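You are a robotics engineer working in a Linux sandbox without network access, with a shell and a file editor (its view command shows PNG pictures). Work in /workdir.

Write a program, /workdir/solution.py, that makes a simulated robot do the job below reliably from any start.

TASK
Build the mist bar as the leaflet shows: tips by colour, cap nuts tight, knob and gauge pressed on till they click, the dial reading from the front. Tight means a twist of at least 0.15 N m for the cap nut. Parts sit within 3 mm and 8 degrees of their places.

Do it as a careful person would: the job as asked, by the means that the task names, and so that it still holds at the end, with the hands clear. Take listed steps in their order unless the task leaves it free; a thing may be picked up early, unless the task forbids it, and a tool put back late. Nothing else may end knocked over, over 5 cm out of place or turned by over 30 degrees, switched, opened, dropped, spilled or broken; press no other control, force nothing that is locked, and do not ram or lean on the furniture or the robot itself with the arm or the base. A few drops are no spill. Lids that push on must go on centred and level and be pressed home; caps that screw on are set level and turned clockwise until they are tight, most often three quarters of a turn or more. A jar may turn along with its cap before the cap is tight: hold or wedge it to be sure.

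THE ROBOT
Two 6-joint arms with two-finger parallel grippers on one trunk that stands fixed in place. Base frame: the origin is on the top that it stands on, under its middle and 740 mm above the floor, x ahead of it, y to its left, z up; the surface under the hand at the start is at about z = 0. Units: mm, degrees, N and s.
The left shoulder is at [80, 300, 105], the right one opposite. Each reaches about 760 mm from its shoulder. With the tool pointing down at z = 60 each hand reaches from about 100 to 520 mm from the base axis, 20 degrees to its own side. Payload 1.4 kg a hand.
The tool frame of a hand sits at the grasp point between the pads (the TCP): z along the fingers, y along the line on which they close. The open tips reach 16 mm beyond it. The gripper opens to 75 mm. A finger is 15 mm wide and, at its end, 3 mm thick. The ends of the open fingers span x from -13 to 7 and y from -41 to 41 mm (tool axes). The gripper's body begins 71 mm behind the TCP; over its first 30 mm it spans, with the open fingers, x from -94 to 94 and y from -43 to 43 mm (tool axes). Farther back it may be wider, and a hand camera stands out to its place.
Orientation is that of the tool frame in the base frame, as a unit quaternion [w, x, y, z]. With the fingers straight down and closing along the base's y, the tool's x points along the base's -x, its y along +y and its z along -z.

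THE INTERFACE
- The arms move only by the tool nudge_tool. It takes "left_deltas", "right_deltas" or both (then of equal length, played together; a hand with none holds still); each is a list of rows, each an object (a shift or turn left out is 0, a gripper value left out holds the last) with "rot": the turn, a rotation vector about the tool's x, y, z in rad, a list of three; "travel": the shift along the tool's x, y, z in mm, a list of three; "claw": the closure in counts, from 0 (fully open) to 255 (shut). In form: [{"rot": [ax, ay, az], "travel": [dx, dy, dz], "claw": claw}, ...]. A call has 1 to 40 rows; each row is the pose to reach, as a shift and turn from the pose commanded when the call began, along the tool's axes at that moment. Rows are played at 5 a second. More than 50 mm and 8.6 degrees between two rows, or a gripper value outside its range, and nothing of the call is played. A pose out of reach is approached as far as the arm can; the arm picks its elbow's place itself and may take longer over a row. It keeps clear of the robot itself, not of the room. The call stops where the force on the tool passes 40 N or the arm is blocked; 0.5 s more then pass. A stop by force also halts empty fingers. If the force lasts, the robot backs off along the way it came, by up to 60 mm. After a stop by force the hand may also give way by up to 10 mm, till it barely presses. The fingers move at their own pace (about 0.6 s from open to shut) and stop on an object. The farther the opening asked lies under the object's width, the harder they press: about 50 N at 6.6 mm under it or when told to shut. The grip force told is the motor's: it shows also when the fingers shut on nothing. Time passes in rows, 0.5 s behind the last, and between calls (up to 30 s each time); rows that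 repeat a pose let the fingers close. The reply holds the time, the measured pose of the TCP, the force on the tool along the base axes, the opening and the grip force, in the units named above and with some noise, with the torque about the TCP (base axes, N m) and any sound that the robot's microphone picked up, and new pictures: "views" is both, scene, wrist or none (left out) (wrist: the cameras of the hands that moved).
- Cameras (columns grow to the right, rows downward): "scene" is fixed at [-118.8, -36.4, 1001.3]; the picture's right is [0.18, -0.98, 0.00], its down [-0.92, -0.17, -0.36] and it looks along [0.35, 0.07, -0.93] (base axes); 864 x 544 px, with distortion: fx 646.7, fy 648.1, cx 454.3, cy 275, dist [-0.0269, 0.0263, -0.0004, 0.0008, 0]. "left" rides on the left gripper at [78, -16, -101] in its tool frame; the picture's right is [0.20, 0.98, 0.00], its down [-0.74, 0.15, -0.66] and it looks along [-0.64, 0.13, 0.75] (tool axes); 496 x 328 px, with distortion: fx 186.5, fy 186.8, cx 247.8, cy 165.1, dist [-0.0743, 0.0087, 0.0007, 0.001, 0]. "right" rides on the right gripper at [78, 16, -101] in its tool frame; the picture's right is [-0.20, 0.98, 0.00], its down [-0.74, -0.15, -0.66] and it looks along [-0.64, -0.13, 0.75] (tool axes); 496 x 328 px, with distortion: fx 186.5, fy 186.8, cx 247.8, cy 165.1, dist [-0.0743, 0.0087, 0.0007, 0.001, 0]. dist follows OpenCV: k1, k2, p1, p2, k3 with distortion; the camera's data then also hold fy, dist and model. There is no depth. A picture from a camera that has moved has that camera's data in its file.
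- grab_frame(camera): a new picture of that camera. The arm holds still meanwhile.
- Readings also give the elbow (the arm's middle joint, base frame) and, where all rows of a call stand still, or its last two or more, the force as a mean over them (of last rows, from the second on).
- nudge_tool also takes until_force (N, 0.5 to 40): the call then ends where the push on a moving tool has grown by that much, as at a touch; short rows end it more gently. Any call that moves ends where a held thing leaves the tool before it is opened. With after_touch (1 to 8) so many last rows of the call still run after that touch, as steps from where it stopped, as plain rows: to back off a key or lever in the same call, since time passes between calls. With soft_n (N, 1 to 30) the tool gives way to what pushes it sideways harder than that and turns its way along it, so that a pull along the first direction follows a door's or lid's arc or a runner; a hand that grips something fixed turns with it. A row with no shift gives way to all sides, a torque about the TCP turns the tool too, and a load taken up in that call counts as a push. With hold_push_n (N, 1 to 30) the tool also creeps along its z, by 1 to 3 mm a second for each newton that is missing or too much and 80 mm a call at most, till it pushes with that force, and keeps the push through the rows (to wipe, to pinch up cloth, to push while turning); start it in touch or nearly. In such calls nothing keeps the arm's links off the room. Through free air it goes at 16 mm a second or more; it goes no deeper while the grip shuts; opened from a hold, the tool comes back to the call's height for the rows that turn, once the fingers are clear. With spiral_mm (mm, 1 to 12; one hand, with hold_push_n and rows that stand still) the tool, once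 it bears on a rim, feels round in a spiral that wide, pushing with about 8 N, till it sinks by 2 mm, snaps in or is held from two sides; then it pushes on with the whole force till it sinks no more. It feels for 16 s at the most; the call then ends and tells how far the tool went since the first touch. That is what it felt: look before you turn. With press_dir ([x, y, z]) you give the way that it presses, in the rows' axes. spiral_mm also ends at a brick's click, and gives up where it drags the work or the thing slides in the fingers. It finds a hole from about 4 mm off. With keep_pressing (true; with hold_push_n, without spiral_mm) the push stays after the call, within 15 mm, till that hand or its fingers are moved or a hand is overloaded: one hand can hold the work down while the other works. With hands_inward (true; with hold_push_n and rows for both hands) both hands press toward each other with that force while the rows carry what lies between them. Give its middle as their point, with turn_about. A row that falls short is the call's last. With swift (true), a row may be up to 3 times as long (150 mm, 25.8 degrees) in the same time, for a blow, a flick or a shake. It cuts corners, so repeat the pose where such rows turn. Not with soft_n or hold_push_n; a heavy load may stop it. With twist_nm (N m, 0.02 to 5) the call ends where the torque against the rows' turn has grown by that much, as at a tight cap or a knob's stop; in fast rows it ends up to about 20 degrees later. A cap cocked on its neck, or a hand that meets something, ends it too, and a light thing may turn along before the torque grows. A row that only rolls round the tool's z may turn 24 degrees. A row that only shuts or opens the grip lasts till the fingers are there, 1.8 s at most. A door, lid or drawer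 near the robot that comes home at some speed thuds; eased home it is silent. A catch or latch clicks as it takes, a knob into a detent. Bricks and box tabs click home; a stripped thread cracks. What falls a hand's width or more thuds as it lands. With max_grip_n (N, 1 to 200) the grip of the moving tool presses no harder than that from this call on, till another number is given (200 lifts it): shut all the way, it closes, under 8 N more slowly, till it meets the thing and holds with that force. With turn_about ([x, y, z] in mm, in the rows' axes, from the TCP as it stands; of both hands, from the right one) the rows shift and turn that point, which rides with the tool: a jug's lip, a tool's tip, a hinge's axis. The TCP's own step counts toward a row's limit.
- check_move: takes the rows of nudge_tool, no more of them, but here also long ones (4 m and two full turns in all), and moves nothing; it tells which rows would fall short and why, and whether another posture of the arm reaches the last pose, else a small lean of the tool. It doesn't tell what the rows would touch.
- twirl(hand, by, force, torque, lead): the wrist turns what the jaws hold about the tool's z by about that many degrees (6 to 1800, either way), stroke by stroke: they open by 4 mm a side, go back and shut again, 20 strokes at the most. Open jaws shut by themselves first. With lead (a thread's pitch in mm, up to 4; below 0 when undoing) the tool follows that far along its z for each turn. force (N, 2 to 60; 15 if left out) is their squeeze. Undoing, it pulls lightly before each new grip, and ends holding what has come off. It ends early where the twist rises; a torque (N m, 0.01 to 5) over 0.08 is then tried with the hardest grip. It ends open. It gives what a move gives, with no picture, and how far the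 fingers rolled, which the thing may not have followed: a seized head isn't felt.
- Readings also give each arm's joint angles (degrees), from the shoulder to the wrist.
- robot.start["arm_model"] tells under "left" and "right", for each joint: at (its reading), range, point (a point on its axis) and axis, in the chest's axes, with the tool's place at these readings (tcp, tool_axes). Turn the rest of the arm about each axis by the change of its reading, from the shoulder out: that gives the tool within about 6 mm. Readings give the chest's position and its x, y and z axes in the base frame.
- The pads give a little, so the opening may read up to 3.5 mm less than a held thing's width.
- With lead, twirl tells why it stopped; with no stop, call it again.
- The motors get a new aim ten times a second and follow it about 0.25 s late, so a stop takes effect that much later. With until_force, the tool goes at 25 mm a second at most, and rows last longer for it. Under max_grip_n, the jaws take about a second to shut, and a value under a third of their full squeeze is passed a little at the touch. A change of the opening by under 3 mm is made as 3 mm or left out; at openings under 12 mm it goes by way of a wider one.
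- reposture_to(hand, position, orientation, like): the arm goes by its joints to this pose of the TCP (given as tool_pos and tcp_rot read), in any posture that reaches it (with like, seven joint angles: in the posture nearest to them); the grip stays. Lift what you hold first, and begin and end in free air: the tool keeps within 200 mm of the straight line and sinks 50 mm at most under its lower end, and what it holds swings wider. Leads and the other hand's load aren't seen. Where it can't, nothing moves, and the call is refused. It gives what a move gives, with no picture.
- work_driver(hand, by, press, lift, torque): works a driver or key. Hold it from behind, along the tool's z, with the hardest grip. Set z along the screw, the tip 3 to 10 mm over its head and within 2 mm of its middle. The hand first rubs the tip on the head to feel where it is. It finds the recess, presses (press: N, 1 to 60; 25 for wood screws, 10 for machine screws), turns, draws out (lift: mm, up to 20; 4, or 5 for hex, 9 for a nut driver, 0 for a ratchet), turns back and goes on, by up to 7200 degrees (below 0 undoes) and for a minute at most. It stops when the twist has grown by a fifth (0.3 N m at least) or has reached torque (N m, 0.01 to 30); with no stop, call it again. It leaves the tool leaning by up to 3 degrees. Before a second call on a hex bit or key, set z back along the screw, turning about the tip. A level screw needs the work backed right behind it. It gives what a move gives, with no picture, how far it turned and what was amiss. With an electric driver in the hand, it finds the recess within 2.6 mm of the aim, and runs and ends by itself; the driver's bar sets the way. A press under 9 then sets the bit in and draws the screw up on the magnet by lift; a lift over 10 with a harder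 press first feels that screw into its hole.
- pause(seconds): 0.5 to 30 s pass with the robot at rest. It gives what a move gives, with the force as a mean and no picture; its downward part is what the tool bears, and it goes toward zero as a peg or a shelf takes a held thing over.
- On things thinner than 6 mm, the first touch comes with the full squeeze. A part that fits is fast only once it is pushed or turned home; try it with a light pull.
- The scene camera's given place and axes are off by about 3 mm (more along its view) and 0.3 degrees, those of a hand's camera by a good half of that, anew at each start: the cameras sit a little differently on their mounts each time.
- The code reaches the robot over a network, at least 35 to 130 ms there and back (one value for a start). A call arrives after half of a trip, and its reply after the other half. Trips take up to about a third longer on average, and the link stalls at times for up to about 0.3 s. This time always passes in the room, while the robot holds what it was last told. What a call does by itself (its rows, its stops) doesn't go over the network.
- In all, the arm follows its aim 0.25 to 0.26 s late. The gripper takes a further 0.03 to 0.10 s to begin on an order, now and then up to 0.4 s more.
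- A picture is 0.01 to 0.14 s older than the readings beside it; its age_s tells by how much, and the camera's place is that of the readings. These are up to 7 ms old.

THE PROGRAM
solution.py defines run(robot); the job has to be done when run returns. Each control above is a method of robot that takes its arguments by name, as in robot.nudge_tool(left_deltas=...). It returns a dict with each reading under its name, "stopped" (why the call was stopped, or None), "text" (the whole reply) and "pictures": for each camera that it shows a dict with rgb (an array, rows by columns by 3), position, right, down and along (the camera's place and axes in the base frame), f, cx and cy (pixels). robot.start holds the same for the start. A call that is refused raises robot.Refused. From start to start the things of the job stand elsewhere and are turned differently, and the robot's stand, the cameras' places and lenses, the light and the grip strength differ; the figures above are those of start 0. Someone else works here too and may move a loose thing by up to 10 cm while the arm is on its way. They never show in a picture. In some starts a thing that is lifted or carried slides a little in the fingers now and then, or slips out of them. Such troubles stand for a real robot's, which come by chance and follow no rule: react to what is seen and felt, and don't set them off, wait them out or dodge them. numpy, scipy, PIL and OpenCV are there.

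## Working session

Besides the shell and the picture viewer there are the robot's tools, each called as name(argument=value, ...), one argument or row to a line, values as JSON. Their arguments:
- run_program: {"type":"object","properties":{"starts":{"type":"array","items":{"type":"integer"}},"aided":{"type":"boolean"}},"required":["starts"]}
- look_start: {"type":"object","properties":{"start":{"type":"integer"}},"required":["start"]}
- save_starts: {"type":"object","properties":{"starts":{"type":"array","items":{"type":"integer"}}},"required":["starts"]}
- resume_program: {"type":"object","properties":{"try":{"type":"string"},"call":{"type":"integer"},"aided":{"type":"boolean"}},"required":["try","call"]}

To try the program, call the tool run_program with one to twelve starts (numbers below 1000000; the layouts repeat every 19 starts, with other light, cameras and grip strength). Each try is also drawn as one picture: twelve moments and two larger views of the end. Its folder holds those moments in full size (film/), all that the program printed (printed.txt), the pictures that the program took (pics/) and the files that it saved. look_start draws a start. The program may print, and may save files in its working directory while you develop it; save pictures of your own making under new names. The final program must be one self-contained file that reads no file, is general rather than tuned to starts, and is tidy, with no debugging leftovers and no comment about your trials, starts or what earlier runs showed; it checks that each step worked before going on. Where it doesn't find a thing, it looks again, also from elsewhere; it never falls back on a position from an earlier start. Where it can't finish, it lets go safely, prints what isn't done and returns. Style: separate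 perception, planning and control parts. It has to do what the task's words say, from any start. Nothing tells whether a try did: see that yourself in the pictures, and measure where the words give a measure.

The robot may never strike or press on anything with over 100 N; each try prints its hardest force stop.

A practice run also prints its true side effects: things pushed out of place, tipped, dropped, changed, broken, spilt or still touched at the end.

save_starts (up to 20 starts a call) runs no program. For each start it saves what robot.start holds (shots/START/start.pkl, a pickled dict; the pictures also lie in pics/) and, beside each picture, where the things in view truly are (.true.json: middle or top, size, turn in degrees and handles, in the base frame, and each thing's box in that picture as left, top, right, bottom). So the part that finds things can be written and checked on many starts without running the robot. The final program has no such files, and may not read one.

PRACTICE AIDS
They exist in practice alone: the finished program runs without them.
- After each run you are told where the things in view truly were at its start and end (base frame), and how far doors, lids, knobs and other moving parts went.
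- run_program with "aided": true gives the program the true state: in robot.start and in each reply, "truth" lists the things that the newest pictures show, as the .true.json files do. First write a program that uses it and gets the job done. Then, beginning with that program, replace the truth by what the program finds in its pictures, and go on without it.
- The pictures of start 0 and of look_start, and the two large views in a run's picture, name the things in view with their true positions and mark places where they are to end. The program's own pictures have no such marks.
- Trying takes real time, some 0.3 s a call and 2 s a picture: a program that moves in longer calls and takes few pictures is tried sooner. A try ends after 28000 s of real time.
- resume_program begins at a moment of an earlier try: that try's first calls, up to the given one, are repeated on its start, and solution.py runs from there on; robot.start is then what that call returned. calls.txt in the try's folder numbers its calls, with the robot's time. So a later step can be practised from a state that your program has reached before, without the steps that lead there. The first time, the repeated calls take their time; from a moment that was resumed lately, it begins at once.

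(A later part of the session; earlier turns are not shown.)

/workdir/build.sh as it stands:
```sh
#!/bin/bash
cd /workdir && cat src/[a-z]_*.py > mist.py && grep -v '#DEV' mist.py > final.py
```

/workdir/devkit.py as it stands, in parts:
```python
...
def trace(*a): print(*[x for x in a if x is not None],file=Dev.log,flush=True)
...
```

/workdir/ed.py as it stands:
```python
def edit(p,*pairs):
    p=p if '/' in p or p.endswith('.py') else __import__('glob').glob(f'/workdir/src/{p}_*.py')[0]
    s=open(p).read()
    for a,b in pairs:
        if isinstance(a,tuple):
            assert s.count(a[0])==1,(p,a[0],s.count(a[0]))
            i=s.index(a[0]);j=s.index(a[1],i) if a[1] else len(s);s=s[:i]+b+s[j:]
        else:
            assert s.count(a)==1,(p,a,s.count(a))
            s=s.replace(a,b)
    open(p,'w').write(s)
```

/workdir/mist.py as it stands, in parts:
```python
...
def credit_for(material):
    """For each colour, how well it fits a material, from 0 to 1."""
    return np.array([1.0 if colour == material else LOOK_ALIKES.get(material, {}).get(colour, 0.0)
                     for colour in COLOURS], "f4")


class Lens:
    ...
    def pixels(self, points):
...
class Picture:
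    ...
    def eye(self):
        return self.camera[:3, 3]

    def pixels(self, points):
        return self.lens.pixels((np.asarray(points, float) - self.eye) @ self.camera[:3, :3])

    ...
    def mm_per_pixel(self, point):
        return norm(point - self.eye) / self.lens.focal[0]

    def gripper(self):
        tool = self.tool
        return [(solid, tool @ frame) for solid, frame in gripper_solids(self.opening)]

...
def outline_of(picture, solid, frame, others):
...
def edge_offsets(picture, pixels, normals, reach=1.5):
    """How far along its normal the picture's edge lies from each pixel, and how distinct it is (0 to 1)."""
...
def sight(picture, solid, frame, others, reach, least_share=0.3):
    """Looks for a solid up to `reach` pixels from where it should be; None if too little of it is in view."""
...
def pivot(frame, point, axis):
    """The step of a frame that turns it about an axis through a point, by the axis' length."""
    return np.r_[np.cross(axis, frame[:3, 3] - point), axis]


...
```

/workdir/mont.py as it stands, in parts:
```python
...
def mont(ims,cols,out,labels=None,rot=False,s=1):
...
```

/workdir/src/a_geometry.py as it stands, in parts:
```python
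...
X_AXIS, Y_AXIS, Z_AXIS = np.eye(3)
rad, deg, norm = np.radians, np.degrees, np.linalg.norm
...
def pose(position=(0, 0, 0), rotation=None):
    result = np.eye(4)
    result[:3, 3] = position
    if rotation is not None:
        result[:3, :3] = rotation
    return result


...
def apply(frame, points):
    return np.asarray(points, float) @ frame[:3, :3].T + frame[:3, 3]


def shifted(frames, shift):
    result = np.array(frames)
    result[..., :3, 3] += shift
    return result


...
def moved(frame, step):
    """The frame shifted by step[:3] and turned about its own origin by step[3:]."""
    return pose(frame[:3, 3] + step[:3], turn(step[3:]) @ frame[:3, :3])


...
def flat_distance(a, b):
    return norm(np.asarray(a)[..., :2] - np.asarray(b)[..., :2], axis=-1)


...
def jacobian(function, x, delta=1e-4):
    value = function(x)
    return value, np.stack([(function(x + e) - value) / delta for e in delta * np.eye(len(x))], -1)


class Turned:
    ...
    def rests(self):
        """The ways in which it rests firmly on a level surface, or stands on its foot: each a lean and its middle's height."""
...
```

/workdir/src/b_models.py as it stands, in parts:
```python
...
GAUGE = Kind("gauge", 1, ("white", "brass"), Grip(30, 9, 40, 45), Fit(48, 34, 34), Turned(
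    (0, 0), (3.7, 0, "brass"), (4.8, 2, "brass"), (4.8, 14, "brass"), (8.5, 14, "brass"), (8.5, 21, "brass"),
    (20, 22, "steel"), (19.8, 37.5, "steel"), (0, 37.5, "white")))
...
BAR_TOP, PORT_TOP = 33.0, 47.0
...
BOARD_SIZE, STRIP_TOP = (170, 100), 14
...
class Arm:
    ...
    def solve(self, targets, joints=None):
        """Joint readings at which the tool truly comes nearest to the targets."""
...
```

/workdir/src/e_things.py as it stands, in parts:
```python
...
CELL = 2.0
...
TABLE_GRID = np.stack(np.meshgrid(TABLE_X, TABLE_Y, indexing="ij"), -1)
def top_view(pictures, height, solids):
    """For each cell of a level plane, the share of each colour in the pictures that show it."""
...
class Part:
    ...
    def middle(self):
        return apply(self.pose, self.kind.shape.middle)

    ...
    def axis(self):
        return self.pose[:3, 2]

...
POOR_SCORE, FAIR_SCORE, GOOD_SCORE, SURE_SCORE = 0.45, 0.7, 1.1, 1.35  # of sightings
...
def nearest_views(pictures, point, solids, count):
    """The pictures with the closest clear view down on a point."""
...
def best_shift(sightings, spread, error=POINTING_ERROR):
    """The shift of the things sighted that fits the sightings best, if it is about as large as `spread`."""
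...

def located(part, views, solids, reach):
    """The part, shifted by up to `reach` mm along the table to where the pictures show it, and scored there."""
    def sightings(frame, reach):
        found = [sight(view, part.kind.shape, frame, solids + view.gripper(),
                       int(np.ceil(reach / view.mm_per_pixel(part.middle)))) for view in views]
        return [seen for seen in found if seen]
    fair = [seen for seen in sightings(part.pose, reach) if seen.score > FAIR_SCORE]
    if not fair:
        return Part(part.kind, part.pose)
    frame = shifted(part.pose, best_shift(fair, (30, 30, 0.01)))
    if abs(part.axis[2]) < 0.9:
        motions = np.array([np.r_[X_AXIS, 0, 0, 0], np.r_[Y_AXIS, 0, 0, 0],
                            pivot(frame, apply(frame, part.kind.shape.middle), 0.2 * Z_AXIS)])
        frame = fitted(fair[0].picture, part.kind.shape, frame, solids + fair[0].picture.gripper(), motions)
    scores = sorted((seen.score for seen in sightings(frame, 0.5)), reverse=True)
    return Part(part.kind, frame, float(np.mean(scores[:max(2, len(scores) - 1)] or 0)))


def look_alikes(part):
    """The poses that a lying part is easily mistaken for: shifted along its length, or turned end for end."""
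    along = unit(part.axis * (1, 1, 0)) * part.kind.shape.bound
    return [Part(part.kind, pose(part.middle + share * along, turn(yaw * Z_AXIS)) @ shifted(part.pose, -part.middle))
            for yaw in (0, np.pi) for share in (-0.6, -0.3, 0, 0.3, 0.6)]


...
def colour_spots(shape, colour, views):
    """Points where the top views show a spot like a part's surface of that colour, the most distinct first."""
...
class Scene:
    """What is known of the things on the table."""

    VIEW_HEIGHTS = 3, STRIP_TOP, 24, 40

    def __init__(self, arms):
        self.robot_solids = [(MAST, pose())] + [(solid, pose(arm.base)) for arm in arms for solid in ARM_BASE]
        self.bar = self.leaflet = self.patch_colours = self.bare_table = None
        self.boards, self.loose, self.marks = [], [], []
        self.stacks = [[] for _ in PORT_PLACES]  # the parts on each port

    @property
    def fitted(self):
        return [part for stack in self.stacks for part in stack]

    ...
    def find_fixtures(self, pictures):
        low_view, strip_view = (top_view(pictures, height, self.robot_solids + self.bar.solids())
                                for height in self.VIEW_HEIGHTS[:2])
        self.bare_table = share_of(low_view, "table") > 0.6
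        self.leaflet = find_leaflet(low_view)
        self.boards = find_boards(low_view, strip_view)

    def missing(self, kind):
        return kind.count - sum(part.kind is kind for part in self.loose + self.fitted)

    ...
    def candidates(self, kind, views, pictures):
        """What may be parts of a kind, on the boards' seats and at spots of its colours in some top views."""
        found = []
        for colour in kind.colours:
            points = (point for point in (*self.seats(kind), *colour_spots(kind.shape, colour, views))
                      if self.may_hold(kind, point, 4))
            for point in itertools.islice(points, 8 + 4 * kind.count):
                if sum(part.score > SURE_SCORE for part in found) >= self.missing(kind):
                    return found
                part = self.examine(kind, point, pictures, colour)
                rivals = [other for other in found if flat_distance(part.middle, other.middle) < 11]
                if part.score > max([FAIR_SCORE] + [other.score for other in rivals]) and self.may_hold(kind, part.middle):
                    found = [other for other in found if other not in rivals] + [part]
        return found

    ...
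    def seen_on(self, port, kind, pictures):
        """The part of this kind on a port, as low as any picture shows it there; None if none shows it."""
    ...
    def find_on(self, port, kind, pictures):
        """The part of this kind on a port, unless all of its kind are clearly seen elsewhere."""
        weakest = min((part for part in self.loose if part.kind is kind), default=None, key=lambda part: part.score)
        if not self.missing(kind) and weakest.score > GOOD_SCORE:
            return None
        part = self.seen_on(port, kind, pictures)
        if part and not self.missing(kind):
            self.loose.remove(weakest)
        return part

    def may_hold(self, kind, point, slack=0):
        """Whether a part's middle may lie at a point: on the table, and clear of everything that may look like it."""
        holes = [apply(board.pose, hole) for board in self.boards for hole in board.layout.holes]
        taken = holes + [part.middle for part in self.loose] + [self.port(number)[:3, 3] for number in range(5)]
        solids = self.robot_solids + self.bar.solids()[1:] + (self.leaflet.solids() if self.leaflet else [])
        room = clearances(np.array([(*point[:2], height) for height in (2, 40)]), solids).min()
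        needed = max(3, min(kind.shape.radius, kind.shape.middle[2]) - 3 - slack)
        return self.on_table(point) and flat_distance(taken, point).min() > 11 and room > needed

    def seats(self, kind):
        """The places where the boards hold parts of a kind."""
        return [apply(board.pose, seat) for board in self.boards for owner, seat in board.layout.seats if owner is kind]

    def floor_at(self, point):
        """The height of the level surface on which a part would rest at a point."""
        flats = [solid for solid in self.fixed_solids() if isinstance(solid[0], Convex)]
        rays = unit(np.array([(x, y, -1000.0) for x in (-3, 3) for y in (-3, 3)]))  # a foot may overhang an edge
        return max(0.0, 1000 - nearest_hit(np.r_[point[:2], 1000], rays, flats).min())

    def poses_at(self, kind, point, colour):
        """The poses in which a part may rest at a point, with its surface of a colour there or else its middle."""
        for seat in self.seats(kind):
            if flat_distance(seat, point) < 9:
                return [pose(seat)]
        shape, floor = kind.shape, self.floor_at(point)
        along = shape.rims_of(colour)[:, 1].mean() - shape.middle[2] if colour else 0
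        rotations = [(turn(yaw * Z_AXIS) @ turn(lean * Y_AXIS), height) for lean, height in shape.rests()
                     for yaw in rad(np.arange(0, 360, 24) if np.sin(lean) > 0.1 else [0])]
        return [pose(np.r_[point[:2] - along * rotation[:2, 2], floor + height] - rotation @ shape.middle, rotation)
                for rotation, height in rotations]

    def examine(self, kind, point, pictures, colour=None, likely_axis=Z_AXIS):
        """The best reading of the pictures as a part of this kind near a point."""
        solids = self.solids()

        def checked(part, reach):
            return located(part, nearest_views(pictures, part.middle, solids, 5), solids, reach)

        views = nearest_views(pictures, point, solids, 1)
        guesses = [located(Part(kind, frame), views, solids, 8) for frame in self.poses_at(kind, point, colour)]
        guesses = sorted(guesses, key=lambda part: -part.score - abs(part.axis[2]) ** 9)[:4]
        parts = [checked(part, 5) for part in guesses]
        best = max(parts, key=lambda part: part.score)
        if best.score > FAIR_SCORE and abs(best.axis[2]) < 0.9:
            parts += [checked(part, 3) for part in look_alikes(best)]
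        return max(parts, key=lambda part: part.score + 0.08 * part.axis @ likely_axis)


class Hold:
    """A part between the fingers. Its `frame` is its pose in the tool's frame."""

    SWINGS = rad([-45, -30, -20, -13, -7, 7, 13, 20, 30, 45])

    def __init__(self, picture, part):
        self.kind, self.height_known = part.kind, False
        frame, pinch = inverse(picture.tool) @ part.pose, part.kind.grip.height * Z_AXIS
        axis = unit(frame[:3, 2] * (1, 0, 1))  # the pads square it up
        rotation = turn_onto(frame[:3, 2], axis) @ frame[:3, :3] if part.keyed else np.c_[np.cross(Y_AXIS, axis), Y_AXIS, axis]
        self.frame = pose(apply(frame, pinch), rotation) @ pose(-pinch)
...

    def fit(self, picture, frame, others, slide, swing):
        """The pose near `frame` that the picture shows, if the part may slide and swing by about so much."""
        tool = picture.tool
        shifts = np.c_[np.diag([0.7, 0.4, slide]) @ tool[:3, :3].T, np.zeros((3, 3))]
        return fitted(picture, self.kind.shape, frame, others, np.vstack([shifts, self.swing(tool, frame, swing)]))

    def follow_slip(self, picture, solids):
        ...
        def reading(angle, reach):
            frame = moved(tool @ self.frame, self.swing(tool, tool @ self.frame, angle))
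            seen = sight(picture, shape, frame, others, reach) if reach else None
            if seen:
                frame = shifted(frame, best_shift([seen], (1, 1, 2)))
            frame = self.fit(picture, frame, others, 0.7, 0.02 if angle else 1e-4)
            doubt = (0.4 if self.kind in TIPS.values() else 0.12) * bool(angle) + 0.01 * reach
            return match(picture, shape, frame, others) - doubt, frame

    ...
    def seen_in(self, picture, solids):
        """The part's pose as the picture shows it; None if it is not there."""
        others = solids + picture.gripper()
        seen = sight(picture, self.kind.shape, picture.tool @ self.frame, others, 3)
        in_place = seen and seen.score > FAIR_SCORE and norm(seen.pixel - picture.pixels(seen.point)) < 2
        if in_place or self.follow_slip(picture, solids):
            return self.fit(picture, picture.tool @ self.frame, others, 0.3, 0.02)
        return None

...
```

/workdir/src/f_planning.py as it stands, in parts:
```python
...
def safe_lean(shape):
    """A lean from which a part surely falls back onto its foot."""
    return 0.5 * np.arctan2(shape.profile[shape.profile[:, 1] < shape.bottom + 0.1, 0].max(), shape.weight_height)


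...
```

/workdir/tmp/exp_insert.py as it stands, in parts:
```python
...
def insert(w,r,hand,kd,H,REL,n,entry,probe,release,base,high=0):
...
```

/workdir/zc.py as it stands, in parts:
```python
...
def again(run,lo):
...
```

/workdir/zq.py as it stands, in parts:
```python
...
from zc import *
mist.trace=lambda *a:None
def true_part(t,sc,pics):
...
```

```bash
cd /workdir; python - <<'E'
from ed import edit
edit('a',("rad, deg, norm = np.radians, np.degrees, np.linalg.norm\n","rad, deg, norm = np.radians, np.degrees, np.linalg.norm\nSPINS = rad(np.arange(0, 360, 15))\n"))
E
./build.sh; cat src/c_pictures.py; sed -n 130,265p src/a_geometry.py
```

```text
# =============================================================================
# Perception: pictures, colours and outlines
# =============================================================================

# Colours as log(red / green), log(blue / green) and log brightness, each relative to the table's.
PALETTE = [
    ("table", 0.0, 0.0, 0.0), ("table", 0.0, 0.0, -0.5),
    ("grey", 0.31, 0.21, 0.39), ("grey", 0.31, 0.21, 0.15), ("white", 0.34, 0.15, 0.7),
    ("black", 0.32, 0.19, -0.5), ("black", 0.25, 0.14, -1.2), ("steel", 0.17, 0.09, -0.15),
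    ("green", -0.4, -0.36, -0.25), ("orange", 0.9, -0.62, 0.0), ("orange", 0.9, -0.62, -0.7),
    ("red", 1.25, 0.1, -0.35), ("blue", -0.1, 0.75, -0.25), ("yellow", 0.48, -1.15, 0.1),
    ("brass", 0.52, -0.62, -0.1), ("brass", 0.45, -0.7, -0.9), ("brass", 0.15, -0.8, -0.7)]
COLOURS = list(dict.fromkeys(entry[0] for entry in PALETTE))
BRIGHTNESS_WEIGHT = 0.4
# How much a pixel of another colour still speaks for a material.
LOOK_ALIKES = {"yellow": {"brass": 0.7}, "brass": {"yellow": 0.8, "black": 0.3, "steel": 0.2, "orange": 0.4},
               "steel": {"grey": 0.8, "black": 0.6, "white": 0.5, "table": 0.3}, "white": {"grey": 0.3, "steel": 0.2},
               "black": {"steel": 0.3}, "orange": {"brass": 0.4}}


@lru_cache(maxsize=None)
def credit_for(material):
    """For each colour, how well it fits a material, from 0 to 1."""
    return np.array([1.0 if colour == material else LOOK_ALIKES.get(material, {}).get(colour, 0.0)
                     for colour in COLOURS], "f4")


class Lens:
    """Maps between points in a camera's frame and its pixels."""

    def __init__(self, data):
        self.focal = np.array([data["f"], data["fy"]])
        self.centre = np.array([data["cx"], data["cy"]])
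        self.distortion = np.array(data["dist"], float)
        self.height, self.width = data["rgb"].shape[:2]
        matrix = np.array([[data["f"], 0, data["cx"]], [0, data["fy"], data["cy"]], [0, 0, 1]])
        grid = np.mgrid[:self.height, :self.width][::-1].reshape(2, -1).T.astype(float)
        plane = cv2.undistortPoints(grid[:, None], matrix, self.distortion)[:, 0]
        self.rays = unit(np.c_[plane, np.ones(len(plane))]).reshape(self.height, self.width, 3)

    def pixels(self, points):
        depth = np.maximum(points[..., 2], 1e-3)
        x, y = points[..., 0] / depth, points[..., 1] / depth
        k1, k2, p1, p2, k3 = self.distortion
        square = np.minimum(x * x + y * y, 6.0)
        gain = 1 + square * (k1 + square * (k2 + square * k3))
        bent = np.stack([x * gain + 2 * p1 * x * y + p2 * (square + 2 * x * x),
                         y * gain + 2 * p2 * x * y + p1 * (square + 2 * y * y)], -1)
        return bent.clip(-9, 9) * self.focal + self.centre

    def ray(self, pixel):
        return unit(np.array([ndimage.map_coordinates(self.rays[..., i], np.c_[pixel[::-1]], order=1, mode="nearest")[0]
                              for i in range(3)]))

    def shows(self, pixels, margin=0):
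        return ((pixels >= margin) & (pixels <= np.array([self.width, self.height]) - 1 - margin)).all(-1)


class Picture:
    """A hand camera's picture. Its pose follows the arm's newest calibration."""

    def __init__(self, rgb, lens, arm, joints, opening):
        self.rgb, self.lens, self.arm, self.joints, self.opening = rgb, lens, arm, joints, opening
        self.play, self.placed_by = np.zeros(6), None

    @property
    def camera(self):
        if self.placed_by is not self.arm.errors:
            self.placed_by, self.place = self.arm.errors, self.arm.tool(self.joints + self.play) @ self.arm.mount()
        return self.place

    @property
    def tool(self):
        return self.camera @ inverse(self.arm.mount())

    @property
    def eye(self):
        return self.camera[:3, 3]

    def pixels(self, points):
        return self.lens.pixels((np.asarray(points, float) - self.eye) @ self.camera[:3, :3])

    def ray(self, pixel):
        return self.camera[:3, :3] @ self.lens.ray(pixel)

    def at_height(self, pixel, height):
        """The point at that height which the pixel shows."""
        ray = self.ray(pixel)
        return self.eye + ray * (height - self.eye[2]) / min(ray[2], -0.05)

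    def mm_per_pixel(self, point):
        return norm(point - self.eye) / self.lens.focal[0]

    def gripper(self):
        tool = self.tool
        return [(solid, tool @ frame) for solid, frame in gripper_solids(self.opening)]

    @cached_property
    def table_colour(self):
        sample = self.rgb[::3, ::3].reshape(-1, 3).astype("f4")
        greenish = (sample[:, 1] > 1.15 * sample[:, 0]) & (sample[:, 1] > 1.03 * sample[:, 2]) & (sample[:, 1] > 40)
        rough = np.median(sample[greenish], 0) if greenish.sum() > 50 else np.array([80, 112, 92], "f4")
        return rough.astype("f4")

    @cached_property
    def colours(self):
        """The index in COLOURS of each pixel."""
        logs = np.log((cv2.GaussianBlur(self.rgb.astype("f4"), (0, 0), 0.6) + 4) / (self.table_colour + 4))
        features = logs @ np.array([[1, -1, 0], [0, -1, 1], [BRIGHTNESS_WEIGHT / 3] * 3], "f4").T
        samples = np.array([entry[1:] for entry in PALETTE], "f4") * (1, 1, BRIGHTNESS_WEIGHT)
        nearest = (features @ samples.T - (samples ** 2).sum(1) / 2).argmax(-1)
        return np.array([COLOURS.index(entry[0]) for entry in PALETTE], "u1")[nearest]


@lru_cache(maxsize=12)
def smoothed(picture):
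    """The picture at a standard brightness, and the products of its gradients."""
    image = cv2.GaussianBlur(picture.rgb.astype("f4"), (0, 0), 0.6) * (110 / picture.table_colour[1])
    across, down = cv2.Sobel(image, cv2.CV_32F, 1, 0) / 8, cv2.Sobel(image, cv2.CV_32F, 0, 1) / 8
    return image, np.dstack([(across * across).sum(2), (across * down).sum(2), (down * down).sum(2)])


def nearest_hit(eye, rays, solids):
    """Distance along each ray to the first of some solids, each given with its pose."""
    nearest = np.full(len(rays), np.inf)
    for solid, frame in solids:
        towards = apply(frame, solid.middle) - eye
        near = np.flatnonzero(towards @ towards - np.maximum(rays @ towards, 0) ** 2 < solid.bound ** 2)
        if len(near):
            distance, _ = solid.cast(apply(inverse(frame), eye), rays[near] @ frame[:3, :3])
            nearest[near] = np.minimum(nearest[near], distance)
    return nearest


@dataclass
class Outline:
    """The visible edges of a solid at some pose, as a picture should show them."""
    points: np.ndarray    # in the solid's frame
    pixels: np.ndarray
    normals: np.ndarray
    share: float          # of the edges that nothing else hides


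def outline_of(picture, solid, frame, others):
    gap = 1.5 * picture.mm_per_pixel(apply(frame, solid.middle))
    points, tangents = solid.edges(apply(inverse(frame), picture.eye), gap)
    placed = apply(frame, points)
    rays, distances = unit(placed - picture.eye), norm(placed - picture.eye, axis=1)
    pixels = picture.pixels(placed)
    along = unit(picture.pixels(apply(frame, points + 0.01 * tangents)) - pixels)
    own = nearest_hit(picture.eye, rays, [(solid, frame)]) > distances - 1.0
    clear = own & picture.lens.shows(pixels, 5)
    for side in (-1, 1):
        beside = unit(rays + side * 1.2 / picture.lens.focal[0] * picture.camera[:3, 0])
        clear &= nearest_hit(picture.eye, beside, others) > distances - 1.5
    return Outline(points[clear], pixels[clear], along[clear, ::-1] * (1, -1), clear.sum() / max(own.sum(), 1))


def edge_scores(picture, outline, reach):
    """For each whole-pixel shift up to `reach`, how well the picture's edges follow the outline (-1 to 1)."""
    shifts = np.arange(-reach, reach + 1)
    columns, rows = outline.pixels.round().astype(int).T
    products = smoothed(picture)[1][(rows[:, None, None] + shifts[:, None]).clip(0, picture.lens.height - 1),
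                                    (columns[:, None, None] + shifts).clip(0, picture.lens.width - 1)]
    x, y = outline.normals.T
    across = np.einsum("nijk,nk->nij", products, np.c_[x * x, 2 * x * y, y * y].astype("f4"))
    whole = products[..., 0] + products[..., 2]
    return ((2 * across - whole) / (whole + 50)).mean(0)


def edge_offsets(picture, pixels, normals, reach=1.5):
    """How far along its normal the picture's edge lies from each pixel, and how distinct it is (0 to 1)."""
    steps = np.arange(-reach - 1, reach + 1.01, 0.5)
    lines = pixels[:, None] + steps[:, None] * normals[:, None]
    along = 0.6 * normals[:, None, ::-1] * (1, -1)
    profiles = sum(cv2.remap(smoothed(picture)[0], (lines + side * along).astype("f4"), None, cv2.INTER_CUBIC)
                   for side in (-1, 1)) / 2
    slopes = norm(profiles[:, 2:] - profiles[:, :-2], axis=2)
    before, here, after = slopes[:, :-2], slopes[:, 1:-1], slopes[:, 2:]
    merit = np.sqrt(here) * ((here >= before) & (here >= after)) * np.exp(-0.75 * (steps[2:-2] / reach) ** 2)
    best = np.arange(len(pixels)), merit.argmax(1)
    between = 0.25 * (before - after)[best] / np.minimum((before - 2 * here + after)[best], -1e-6)
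    weights = ((here[best] - 4) / 14).clip(0, 1) * (merit[best] > 0)
    return steps[2:-2][best[1]] + between.clip(-0.25, 0.25), weights


def colour_scores(picture, shape, frame, others, reach):
    """For each whole-pixel shift up to `reach`, how well the colours fit a part at that pose (up to 1)."""
    middle = apply(frame, shape.middle)
    size = int(1.5 * shape.bound / picture.mm_per_pixel(middle)) + 4
    column, row = picture.pixels(middle).round().astype(int)
    rows, columns = (np.arange(at - size - reach, at + size + reach + 1).clip(0, count - 1)
                     for at, count in ((row, picture.lens.height), (column, picture.lens.width)))
    inner = np.ix_(rows[reach:len(rows) - reach], columns[reach:len(columns) - reach])
    rays = picture.lens.rays[inner].reshape(-1, 3) @ picture.camera[:3, :3].T
    distance, bands = shape.cast(apply(inverse(frame), picture.eye), rays @ frame[:3, :3])
    square = (2 * size + 1,) * 2
    inside = np.isfinite(distance).reshape(square)
    behind = np.where(np.isfinite(distance), distance - 1.5, norm(middle - picture.eye) + shape.bound)
    free = (nearest_hit(picture.eye, rays, others) > behind).reshape(square)
    shown, seen = inside & free, picture.colours[np.ix_(rows, columns)]
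    scores, total = np.zeros((2 * reach + 1,) * 2, "f4"), 0
    for material in set(shape.materials):
        mine = (np.array(shape.materials)[bands] == material).reshape(square) & shown
        if material == "steel":  # it mirrors its surroundings, so it tells little
            weights = 0.35 * mine
        else:
            weights = mine - 0.8 * (ndimage.binary_dilation(mine, iterations=4) & free & ~ndimage.binary_dilation(inside))
        scores += cv2.matchTemplate(credit_for(material)[seen], weights.astype("f4"), cv2.TM_CCORR)
        total += weights[mine].sum()
    return scores / max(total, 1)


@dataclass
class Sighting:
    """Where a picture shows the middle of a solid."""
    picture: Picture
    point: np.ndarray       # where that middle was expected
    pixel: np.ndarray
    precision: np.ndarray   # inverse covariance of the pixel
    edge_score: float
    colour_score: float
    share: float

    @property
    def score(self):
        return self.edge_score + self.colour_score


def sight(picture, solid, frame, others, reach, least_share=0.3):
    """Looks for a solid up to `reach` pixels from where it should be; None if too little of it is in view."""
    middle = apply(frame, solid.middle)
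    if not picture.lens.shows(picture.pixels(middle), 6):
        return None
    outline = outline_of(picture, solid, frame, others)
    if outline.share < least_share or len(outline.pixels) < 10:
        return None
    edges = edge_scores(picture, outline, reach)
    colours = colour_scores(picture, solid, frame, others, reach) if isinstance(solid, Turned) else 0 * edges
    best = np.unravel_index((edges + colours).argmax(), edges.shape)
    shift = np.array(best[::-1], float) - reach
    for _ in range(2):
        offsets, weights = edge_offsets(picture, outline.pixels + shift, outline.normals)
        step = np.zeros(2)
        for _ in range(4):
            trust = weights / (1 + ((offsets - outline.normals @ step) / 0.7) ** 2)
            information = outline.normals.T @ (trust[:, None] * outline.normals) + np.eye(2)
            step = np.linalg.solve(information, outline.normals.T @ (trust * offsets))
        shift += step
    precision = np.linalg.inv(0.5 * np.linalg.inv(information) + 0.12 ** 2 * np.eye(2))
    return Sighting(picture, middle, picture.pixels(middle) + shift, precision,
                    float(edges[best]), float(colours[best]), outline.share)


def match(picture, shape, frame, others):
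    """How well a part at exactly this pose explains the picture's edges and colours (up to 2)."""
    outline = outline_of(picture, shape, frame, others)
    if len(outline.pixels) < 10:
        return 0.0
    offsets, weights = edge_offsets(picture, outline.pixels, outline.normals)
    return (weights * np.exp(-(offsets / 0.6) ** 2 / 2)).mean() + colour_scores(picture, shape, frame, others, 0)[0, 0]


def fitted(picture, shape, frame, others, motions):
    """The pose near `frame` whose outline lies on the picture's edges.

    `motions` are the steps that the pose may take, each of about its likely size.
    """
    amounts = np.zeros(len(motions))
    for reach in (2.5, 1.5, 1.5):
        outline = outline_of(picture, shape, moved(frame, amounts @ motions), others)
        if len(outline.pixels) < 10:
            break
        offsets, weights = edge_offsets(picture, outline.pixels, outline.normals, reach)
        _, slopes = jacobian(lambda each: (picture.pixels(apply(moved(frame, each @ motions), outline.points))
                                           * outline.normals).sum(1), amounts)
        step = 0 * amounts
        for _ in range(4):
            trust = weights / (1 + ((offsets - slopes @ step) / 0.7) ** 2)
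            step = np.linalg.solve(slopes.T @ (trust[:, None] * slopes) + np.eye(len(step)),
                                   slopes.T @ (trust * offsets) - amounts)
        amounts = amounts + step
    return moved(frame, amounts @ motions)


def pivot(frame, point, axis):
    """The step of a frame that turns it about an axis through a point, by the axis' length."""
    return np.r_[np.cross(axis, frame[:3, 3] - point), axis]

class Turned:
    """A solid of revolution about z.

    Each row of the profile is a radius, a height and the material of the band
    that leads there from the row before.
    """

    def __init__(self, *rows):
        self.profile = np.array([row[:2] for row in rows], float)
        self.materials = [row[2] for row in rows[1:]]
        self.radius = self.profile[:, 0].max()
        self.bottom, self.top = self.profile[:, 1].min(), self.profile[:, 1].max()
        self.middle = np.array([0, 0, (self.bottom + self.top) / 2])
        self.bound = np.hypot(self.radius, (self.top - self.bottom) / 2)
        radii, heights = np.linspace(self.profile[:-1], self.profile[1:], 20).T
        self.weight_height = np.average(heights, weights=radii ** 2 * np.diff(self.profile[:, 1])[:, None])
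        (r0, z0), (r1, z1) = self.profile[:-1].T, self.profile[1:].T
        z1 = np.where(z1 == z0, z0 + 0.01, z1)  # a flat ring counts as a very flat cone
        self.slope = (r1 - r0) / (z1 - z0)
        self.start = r0, z0
        self.span = np.minimum(z0, z1), np.maximum(z0, z1)

    def cast(self, eye, rays):
        """Distance along each unit ray to the surface (inf for a miss), and the band hit."""
        level = self.start[0] + self.slope * (eye[2] - self.start[1])
        rise = self.slope * rays[:, 2:]
        a = (rays[:, :2] ** 2).sum(1, keepdims=True) - rise ** 2
        b = (rays[:, :2] @ eye[:2])[:, None] - level * rise
        with np.errstate(invalid="ignore", divide="ignore"):
            root = np.sqrt(b * b - a * (eye[:2] @ eye[:2] - level ** 2))
            distance = np.stack([-b - root, -b + root]) / a
            height = eye[2] + distance * rays[:, 2:]
            hit = (distance > 0) & (height >= self.span[0]) & (height <= self.span[1])
        distance = np.where(hit, distance, np.inf).min(0)
        return distance.min(1), distance.argmin(1)

    def edges(self, eye, gap):
        """Points and directions along the rims, and along the silhouette as seen from `eye`."""
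        pieces = []
        for r, z in np.unique(self.profile[self.profile[:, 0] > 1], axis=0):
            angle = np.linspace(0, 2 * np.pi, max(8, int(2 * np.pi * r / gap)), endpoint=False)
            ring = np.c_[np.cos(angle), np.sin(angle), 0 * angle]
            pieces.append((r * ring + z * Z_AXIS, np.cross(Z_AXIS, ring)))
        aside = max(norm(eye[:2]), 1e-6)
        for (r0, z0), (r1, z1) in zip(self.profile, self.profile[1:]):
            lean = (r0 + (r1 - r0) * (eye[2] - z0) / (z1 - z0)) / aside if z1 - z0 > 1.5 else 1
            if abs(lean) < 0.95:
                for angle in heading_of(eye) + np.arccos(lean) * np.array([-1, 1]):
                    out = np.array([np.cos(angle), np.sin(angle), 0])
                    pieces.append(points_along(r0 * out + z0 * Z_AXIS, r1 * out + z1 * Z_AXIS,
                                               gap * norm(eye) / aside))
        return tuple(map(np.vstack, zip(*pieces)))

    def rims_of(self, material):
        """The radius and height of both rims of each band of a material."""
        bands = np.flatnonzero(np.array(self.materials) == material)
        return self.profile[np.r_[bands, bands + 1]]

    def rests(self):
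        """The ways in which it rests firmly on a level surface, or stands on its foot: each a lean and its middle's height."""
        section = np.vstack([self.profile, self.profile * (-1, 1)]) - (0, self.weight_height)
        hull = ConvexHull(section)
        for ends, (out, up, offset) in zip(section[hull.simplices], hull.equations):
            reach = ends @ (-up, out)
            if up < -0.999 or out > -1e-6 and min(-reach.min(), reach.max()) > 0.25 * -offset:
                yield abs(np.arctan2(out, -up)), up * (self.weight_height - self.middle[2]) - offset

    def distance(self, points):
        """Signed distance from the enclosing cylinder."""
        beside = norm(points[..., :2], axis=-1) - self.radius
        beyond = np.abs(points[..., 2] - self.middle[2]) - (self.top - self.bottom) / 2
        return np.maximum(beside, beyond)


class Convex:
    """The convex hull of some corners."""

    def __init__(self, corners):
        self.corners = np.array(corners, float)
        self.hull = ConvexHull(self.corners)
        self.planes = np.unique(self.hull.equations.round(6), axis=0)
        self.middle = self.corners.mean(0)
        self.bound = norm(self.corners - self.middle, axis=1).max()

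    def cast(self, eye, rays):
        slope = rays @ self.planes[:, :3].T
        with np.errstate(invalid="ignore", divide="ignore"):
            distance = -(self.planes[:, :3] @ eye + self.planes[:, 3]) / slope
        enter = np.where(slope < 0, distance, -np.inf).max(1)
        leave = np.where(slope >= 0, distance, np.inf).min(1)
        return np.where((enter < leave) & (enter > 0), enter, np.inf), np.zeros(len(rays), int)

    def edges(self, eye, gap):
        """Points and directions along the silhouette as seen from `eye`."""
        facing = self.hull.equations[:, :3] @ eye + self.hull.equations[:, 3] > 0
        faces, sides = np.nonzero(facing[:, None] & ~facing[self.hull.neighbors])
        pieces = [points_along(*self.corners[np.delete(self.hull.simplices[face], side)], gap)
                  for face, side in zip(faces, sides)]
        return tuple(map(np.vstack, zip(*pieces)))

    def distance(self, points):
        """Signed distance from the nearest face's plane."""
        return (points @ self.planes[:, :3].T + self.planes[:, 3]).max(-1)

    def surface(self, gap):
        """Points that cover the surface, at most about `gap` apart."""
        points = [self.corners[self.hull.vertices]]
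        for triangle in self.corners[self.hull.simplices]:
            count = int(np.ceil(norm(triangle - np.roll(triangle, 1, 0), axis=1).max() / gap))
            weights = [(i, j, count - i - j) for i in range(count + 1) for j in range(count + 1 - i)]
            points.append(np.array(weights) @ triangle / count)
        points = np.vstack(points)
        _, kept = np.unique((points / gap).round(), axis=0, return_index=True)
        return np.vstack([self.corners[self.hull.vertices], points[kept]])


def box(xs, ys, zs):
    return Convex(list(itertools.product(xs, ys, zs)))


def cylinder(radius, height):
    return Turned((0, 0), (radius, 0, None), (radius, height, None), (0, height, None))


def clearances(points, solids, most=30.0):
    """The distance of each point from some solids, each given with its pose; `most` if it is farther."""
    flat = points.reshape(-1, 3)
    least, low, high = np.full(len(flat), most), flat.min(0), flat.max(0)
    for solid, frame in solids:
        middle, reach = apply(frame, solid.middle), solid.bound + most
        if norm(middle - middle.clip(low, high)) < reach:
            near = np.flatnonzero(((flat - middle) ** 2).sum(1) < reach ** 2)
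            least[near] = np.minimum(least[near], solid.distance(apply(inverse(frame), flat[near])))
    return least.reshape(points.shape[:-1])
```

```bash
cd /workdir; cat > /tmp/e.py <<'E'
import sys;sys.path.insert(0,'/workdir')
from ed import edit
edit('c',(("def fitted(","def pivot("),'''def fitted(pictures, shape, frame, solids, motions):
    """The pose near `frame` whose outline lies on the edges in some pictures.

    `motions` are the steps that the pose may take, each of about its likely size.
    """
    def edges_in(picture, reach):
        """For each edge point, its offset, its weight, and how it moves with each motion."""
        outline = outline_of(picture, shape, moved(frame, amounts @ motions), solids + picture.gripper())
        if len(outline.pixels) < 10:
            return np.zeros((0, 2 + len(motions)))
        _, slopes = jacobian(lambda each: (picture.pixels(apply(moved(frame, each @ motions), outline.points))
                                           * outline.normals).sum(1), amounts)
        return np.column_stack([*edge_offsets(picture, outline.pixels, outline.normals, reach), slopes])

    amounts = np.zeros(len(motions))
    for reach in (2.5, 1.5, 1.5):
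        edges, step = np.vstack([edges_in(picture, reach) for picture in pictures]), 0 * amounts
        offsets, weights, slopes = edges[:, 0], edges[:, 1], edges[:, 2:]
        for _ in range(4):
            trust = weights / (1 + ((offsets - slopes @ step) / 0.7) ** 2)
            step = np.linalg.solve(slopes.T @ (trust[:, None] * slopes) + np.eye(len(step)),
                                   slopes.T @ (trust * offsets) - amounts)
        amounts = amounts + step
    return moved(frame, amounts @ motions)


'''))
edit('e',(("def located(","def look_alikes("),'''def located(part, views, solids, reach, propped=False):
    """The part, shifted by up to `reach` mm along the table to where the pictures show it, and scored there.

    A part that is propped on an edge may also be higher or lower, and lean another way.
    """
    def sightings(frame, reach):
        found = [sight(view, shape, frame, solids + view.gripper(),
                       int(np.ceil(reach / view.mm_per_pixel(part.middle)))) for view in views]
        return [seen for seen in found if seen]

    shape = part.kind.shape
    fair = [seen for seen in sightings(part.pose, reach) if seen.score > FAIR_SCORE]
    if not fair:
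        return Part(part.kind, part.pose)
    frame = shifted(part.pose, best_shift(fair, (30, 30, 5 if propped else 0.01)))
    motions = np.vstack([np.eye(3, 6), *(pivot(frame, apply(frame, shape.middle), 0.2 * axis) for axis in np.eye(3))])
    if propped:
        frame = fitted([seen.picture for seen in fair], shape, frame, solids, motions)
    elif abs(part.axis[2]) < 0.9:
        frame = fitted([fair[0].picture], shape, frame, solids, motions[[0, 1, 5]])
    scores = sorted((seen.score for seen in sightings(frame, 0.5)), reverse=True)
    return Part(part.kind, frame, float(np.mean(scores[:max(2, len(scores) - 1)] or 0)))


'''),
("VIEW_HEIGHTS = 3, STRIP_TOP, 24, 40","VIEW_HEIGHTS = 3, STRIP_TOP, 24, 40, 66"),
('''        found = []
        for colour in kind.colours:
''','''        found, views = [], {height: view for height, view in views.items() if height < BAR_TOP + kind.shape.top + 5}
        for colour in kind.colours:
'''),
('''        part = self.seen_on(port, kind, pictures)
        if part and not self.missing(kind):
            self.loose.remove(weakest)
        return part
''','''        part = self.seen_on(port, kind, pictures)
        if part and not self.missing(kind):
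            if part.score < weakest.score:
                return None
            self.loose.remove(weakest)
        return part
'''),
("needed = max(3, min(kind.shape.radius, kind.shape.middle[2]) - 3 - slack)","needed = max(3, min(kind.shape.radius, kind.shape.middle[2], 14) - 3 - slack)"),
('''        for seat in self.seats(kind):
            if flat_distance(seat, point) < 9:
                return [pose(seat)]
''',''),
(('''    def examine(''','''

class Hold'''),'''    def examine(self, kind, point, pictures, colour=None, likely_axis=Z_AXIS):
        """The best reading of the pictures as a part of this kind near a point."""
        def checked(part, reach, propped=False):
            return located(part, nearest_views(pictures, part.middle, solids, 5), solids, reach, propped)

        solids = self.solids()
        parts = [checked(Part(kind, pose(seat)), 5) for seat in self.seats(kind) if flat_distance(seat, point) < 14]
        if parts and parts[0].score > GOOD_SCORE:
            return parts[0]
        views, reach = nearest_views(pictures, point, solids, 1), max(8, 0.7 * kind.shape.radius)
        guesses = [located(Part(kind, frame), views, solids, reach) for frame in self.poses_at(kind, point, colour)]
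        parts += [checked(part, 5) for part in sorted(guesses, key=lambda part: -part.score - abs(part.axis[2]) ** 9)[:4]]
        best = max(parts, key=lambda part: part.score)
        if best.score > FAIR_SCORE and abs(best.axis[2]) < 0.9:
            parts += [checked(part, 3) for part in look_alikes(best)]
        best = max(parts, key=lambda part: part.score + 0.08 * part.axis @ likely_axis)
        floors = [self.floor_at(best.middle + side * kind.shape.bound) for side in (X_AXIS, Y_AXIS, -X_AXIS, -Y_AXIS)]
        if POOR_SCORE < best.score < SURE_SCORE and np.ptp(floors) > 2:
            propped = best
            for reach in (8, 4, 2):
                propped = checked(propped, reach, propped=True)
            trace('   propped', kind.name, best.middle, '%.2f' % best.score, propped.middle, '%.2f' % propped.score)  #DEV
            if propped.score > max(best.score + 0.15, GOOD_SCORE):
                return propped
        return best
'''),
('''    def fit(self, picture, frame, others, slide, swing):''','''    def fit(self, picture, frame, solids, slide, swing):'''),
("fitted(picture, self.kind.shape, frame, others, np.vstack","fitted([picture], self.kind.shape, frame, solids, np.vstack"),
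("self.fit(picture, frame, others, 0.7,","self.fit(picture, frame, solids, 0.7,"),
('''        others = solids + picture.gripper()
        seen = sight(picture, self.kind.shape, picture.tool @ self.frame, others, 3)''','''        seen = sight(picture, self.kind.shape, picture.tool @ self.frame, solids + picture.gripper(), 3)'''),
("self.fit(picture, picture.tool @ self.frame, others, 0.3, 0.02)","self.fit(picture, picture.tool @ self.frame, solids, 0.3, 0.02)"))
E
python /tmp/e.py; grep -n "fitted(" src/*; ./build.sh; export OMP_NUM_THREADS=1; grep -a "LOOK AGAIN" runs/035_start4[0234]/log.txt | awk '{printf "%s %s; ", substr($1,10,7), $3}'; sed -i 's/^mist.trace=lambda \*a:None$/mist.trace=mist.truth=lambda *a:None/' zq.py
(python zq.py 035_start40:690,983 035_start44:1179,1006 032_start20:802 > tmp/q1.txt 2>&1 &  python zq.py 035_start43:950,903 035_start42:915 032_start24:887 > tmp/q2.txt 2>&1; wait); cat tmp/q1.txt tmp/q2.txt
```

```text
src/c_pictures.py:266:def fitted(pictures, shape, frame, solids, motions):
src/e_things.py:154:        frame = fitted([seen.picture for seen in fair], shape, frame, solids, motions)
src/e_things.py:156:        frame = fitted([fair[0].picture], shape, frame, solids, motions[[0, 1, 5]])
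src/e_things.py:221:    def fitted(self):
src/e_things.py:449:        return fitted([picture], self.kind.shape, frame, solids, np.vstack([shifts, self.swing(tool, frame, swing)]))
start40 690; start40 722; start40 759; start40 784; start40 809; start40 841; start40 883; start40 918; start40 983; start40 1022; start40 1050; start40 1074; start40 1099; start40 1122; start40 1150; start40 1174; start40 1210; start40 1250; start42 681; start42 763; start42 833; start42 915; start42 963; start42 1005; start42 1056; start43 660; start43 744; start43 817; start43 856; start43 903; start43 950; start43 1068; start43 1111; start43 1224; start44 521; start44 639; start44 781; start44 827; start44 873; start44 912; start44 961; start44 1006; start44 1041; start44 1085; start44 1134; start44 1179; start44 1215; start44 1238; start44 1266; start44 1299; start44 1355; 035_start40 690 15s truth [377.0, -237.0, 15.0] 51 score there 1.61 views [250, 254, 302, 335, 343] | found [ 375. -238.   14.] L53 1.59
035_start40 983 12s truth [316.0, -106.0, 53.0] 0 score there 1.49 views [182, 210, 230, 247, 254] | found [ 315. -106.   52.] L0 1.54
035_start44 1179 41s truth [365.0, -100.0, 53.0] 0 score there 1.69 views [203, 214, 231, 240, 253] | found [449. 126.  14.] L53 0.96
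035_start44 1006 44s truth [253.0, 4.0, 19.0] 0 score there 1.77 views [190, 215, 232, 238, 256] | found [263.   9.  14.] L53 1.34
032_start20 802 32s truth [374.0, -453.0, 25.0] 158 score there 1.35 views [305, 325, 348, 370] | found [ 373. -453.   25.] L157 1.30
035_start43 950 38s truth [221.0, -37.0, 19.0] 0 score there 1.70 views [210, 218, 221, 258, 262] | found [208. -36.  14.] L53 1.02
035_start43 903 10s truth [259.0, -322.0, 33.0] 0 score there 1.73 views [193, 219, 250, 297, 321] | found [ 258. -324.   33.] L0 1.78
035_start42 915 36s truth [331.0, -288.0, 33.0] 0 score there 1.68 views [211, 246, 262, 281, 325] | found [ 332. -291.   23.] L0 1.27
032_start24 887 26s truth [171.0, -349.0, 23.0] 166 score there 1.46 views [202, 220, 322] | found [ 171. -351.   19.] L180 1.24
```

```bash
cd /workdir; cat > zu.py <<'E'
import sys
from zc import *
mist.trace=print;mist.truth=lambda *a:None
run,lo=sys.argv[1].split(':');sc,pics,T=again(run,int(lo));t=[t for t in T if 'gauge' in t['name']][0];print(t['centre'],t['tilt'])
sc.find_fixtures(pics);sc.loose=[]
tall = sc.robot_solids + [solid for fixture in (sc.bar, sc.leaflet) if fixture for solid in fixture.solids()]
views={h:top_view(pics,h,tall) for h in sc.VIEW_HEIGHTS}
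for c in GAUGE.colours:
    P=colour_spots(GAUGE.shape,c,views);ok=[p for p in P if sc.may_hold(GAUGE,p,4)]
    for i,p in enumerate(P):
        if flat_distance(p,t['centre'])<30:
            q=sc.examine(GAUGE,p,pics,c);print(c,i,p,sc.may_hold(GAUGE,p,4),[j for j,o in enumerate(ok) if (o==p).all()],'->',q.middle,q.axis,q.score,sc.may_hold(GAUGE,q.middle))
c=((np.array(t['centre'][:2])-TABLE_GRID[0,0])/CELL).astype(int)
ims=[cv2.cvtColor((255*(v@credit_for('white')**3)[max(c[0]-40,0):c[0]+40,c[1]-40:c[1]+40]).astype('u1')[::-1,::-1],8) for v in views.values()]
mont(ims,5,'tmp/m%s.png'%lo,s=2.5)
E
export OMP_NUM_THREADS=1; (python zu.py 035_start44:1006; python zu.py 035_start44:1179) > tmp/q1.txt 2>&1 & python zu.py 035_start43:950 > tmp/q2.txt 2>&1; wait; cat tmp/q1.txt tmp/q2.txt; python -c "
import cv2,numpy as np
cv2.imwrite('tmp/m.png',np.vstack([cv2.imread(f'tmp/m{i}.png') for i in (1006,1179,950)]))"
```

```text
[253.0, 4.0, 19.0] 0
white 0 [252.   4.  40.] True [0] -> [262.73   8.86  14.14] [-0.76 -0.26  0.6 ] 1.3362409311561207 True
[365.0, -100.0, 53.0] 0
white 0 [ 366. -104.   66.] True [0] -> [ 363.75 -100.93   51.74] [0. 0. 1.] 1.6979161867739272 False
brass 1 [366. -78.  40.] False [] -> [363.69 -97.02  51.74] [0. 0. 1.] 1.370577587762621 False
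[221.0, -37.0, 19.0] 0
white 0 [218. -38.  40.] True [0] -> [208.33 -35.66  14.14] [ 0.8 -0.1  0.6] 1.0159758711876408 True
```

```bash
cd /workdir; cat > /tmp/e.py <<'E'
import sys;sys.path.insert(0,'/workdir')
from ed import edit
edit('a',('''        self.middle = np.array([0, 0, (self.bottom + self.top) / 2])
''','''        self.foot_radius = self.profile[self.profile[:, 1] < self.bottom + 0.1, 0].max()
        self.middle = np.array([0, 0, (self.bottom + self.top) / 2])
'''))
edit('f',("np.arctan2(shape.profile[shape.profile[:, 1] < shape.bottom + 0.1, 0].max(), shape.weight_height)","np.arctan2(shape.foot_radius, shape.weight_height)"))
edit('e',("min(kind.shape.radius, kind.shape.middle[2], 14)","min(kind.shape.foot_radius, kind.shape.middle[2])"),
("if parts and parts[0].score > GOOD_SCORE:","if parts and parts[0].score > SURE_SCORE:"))
E
python /tmp/e.py; ./build.sh; cat > zv.py <<'E'
import sys
from zc import *
mist.trace=print;mist.truth=lambda *a:None
run,lo=sys.argv[1].split(':');sc,pics,T=again(run,int(lo));t=[t for t in T if 'gauge' in t['name']][0];print(t['centre'],t['tilt'])
sc.find_fixtures(pics);sc.loose=[];p=np.array(eval(sys.argv[2]),float);S=sc.solids();V=nearest_views(pics,p,S,1);print(list(GAUGE.shape.rests()),sc.floor_at(p),V[0].eye)
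for f in sc.poses_at(GAUGE,p,'white'):
    q=Part(GAUGE,f)
    if abs(q.axis[2])>.9:
        g=located(q,V,S,14);h=located(g,nearest_views(pics,g.middle,S,5),S,5);print(q.middle,q.axis,g.middle,g.score,h.middle,h.score)
E
OMP_NUM_THREADS=1 python zv.py 035_start44:1006 252,4,40
```

```text
[253.0, 4.0, 19.0] 0
[(np.float64(1.5836988365729345), np.float64(20.040267268828636)), (np.float64(0.9331388330044581), np.float64(14.135076405611098)), (np.float64(0.0), np.float64(18.75)), (np.float64(3.141592653589793), np.float64(18.75))] 0.0 [231.07  33.22 202.55]
[252.     4.    18.75] [0. 0. 1.] [252.     4.    18.75] 0.0 [251.85   3.25  18.75] 1.7726568331116814
[252.     4.    18.75] [ 0.  0. -1.] [252.     4.    18.75] 0.0 [252.     4.    18.75] 0.0
```

```bash
cd /workdir; cat > /tmp/e.py <<'E'
import sys;sys.path.insert(0,'/workdir')
from ed import edit
edit('e',('''        parts += [checked(part, 5) for part in sorted(guesses, key=lambda part: -part.score - abs(part.axis[2]) ** 9)[:4]]
''','''        guesses.sort(key=lambda part: (abs(part.axis[2]) < 0.99, -part.score))
        parts += [checked(part, 5) for part in guesses[:4]]
'''))
E
python /tmp/e.py; ./build.sh; export OMP_NUM_THREADS=1; (python zq.py 035_start40 035_start42 035_start39 > tmp/q1.txt 2>&1 &  python zq.py 035_start43 035_start44 035_start41 > tmp/q2.txt 2>&1; wait); cat tmp/q1.txt tmp/q2.txt
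```

```text
Still running in the background as job /tmp/bash_jobs.1000/7e94ace1f133 (pid 11363).
```

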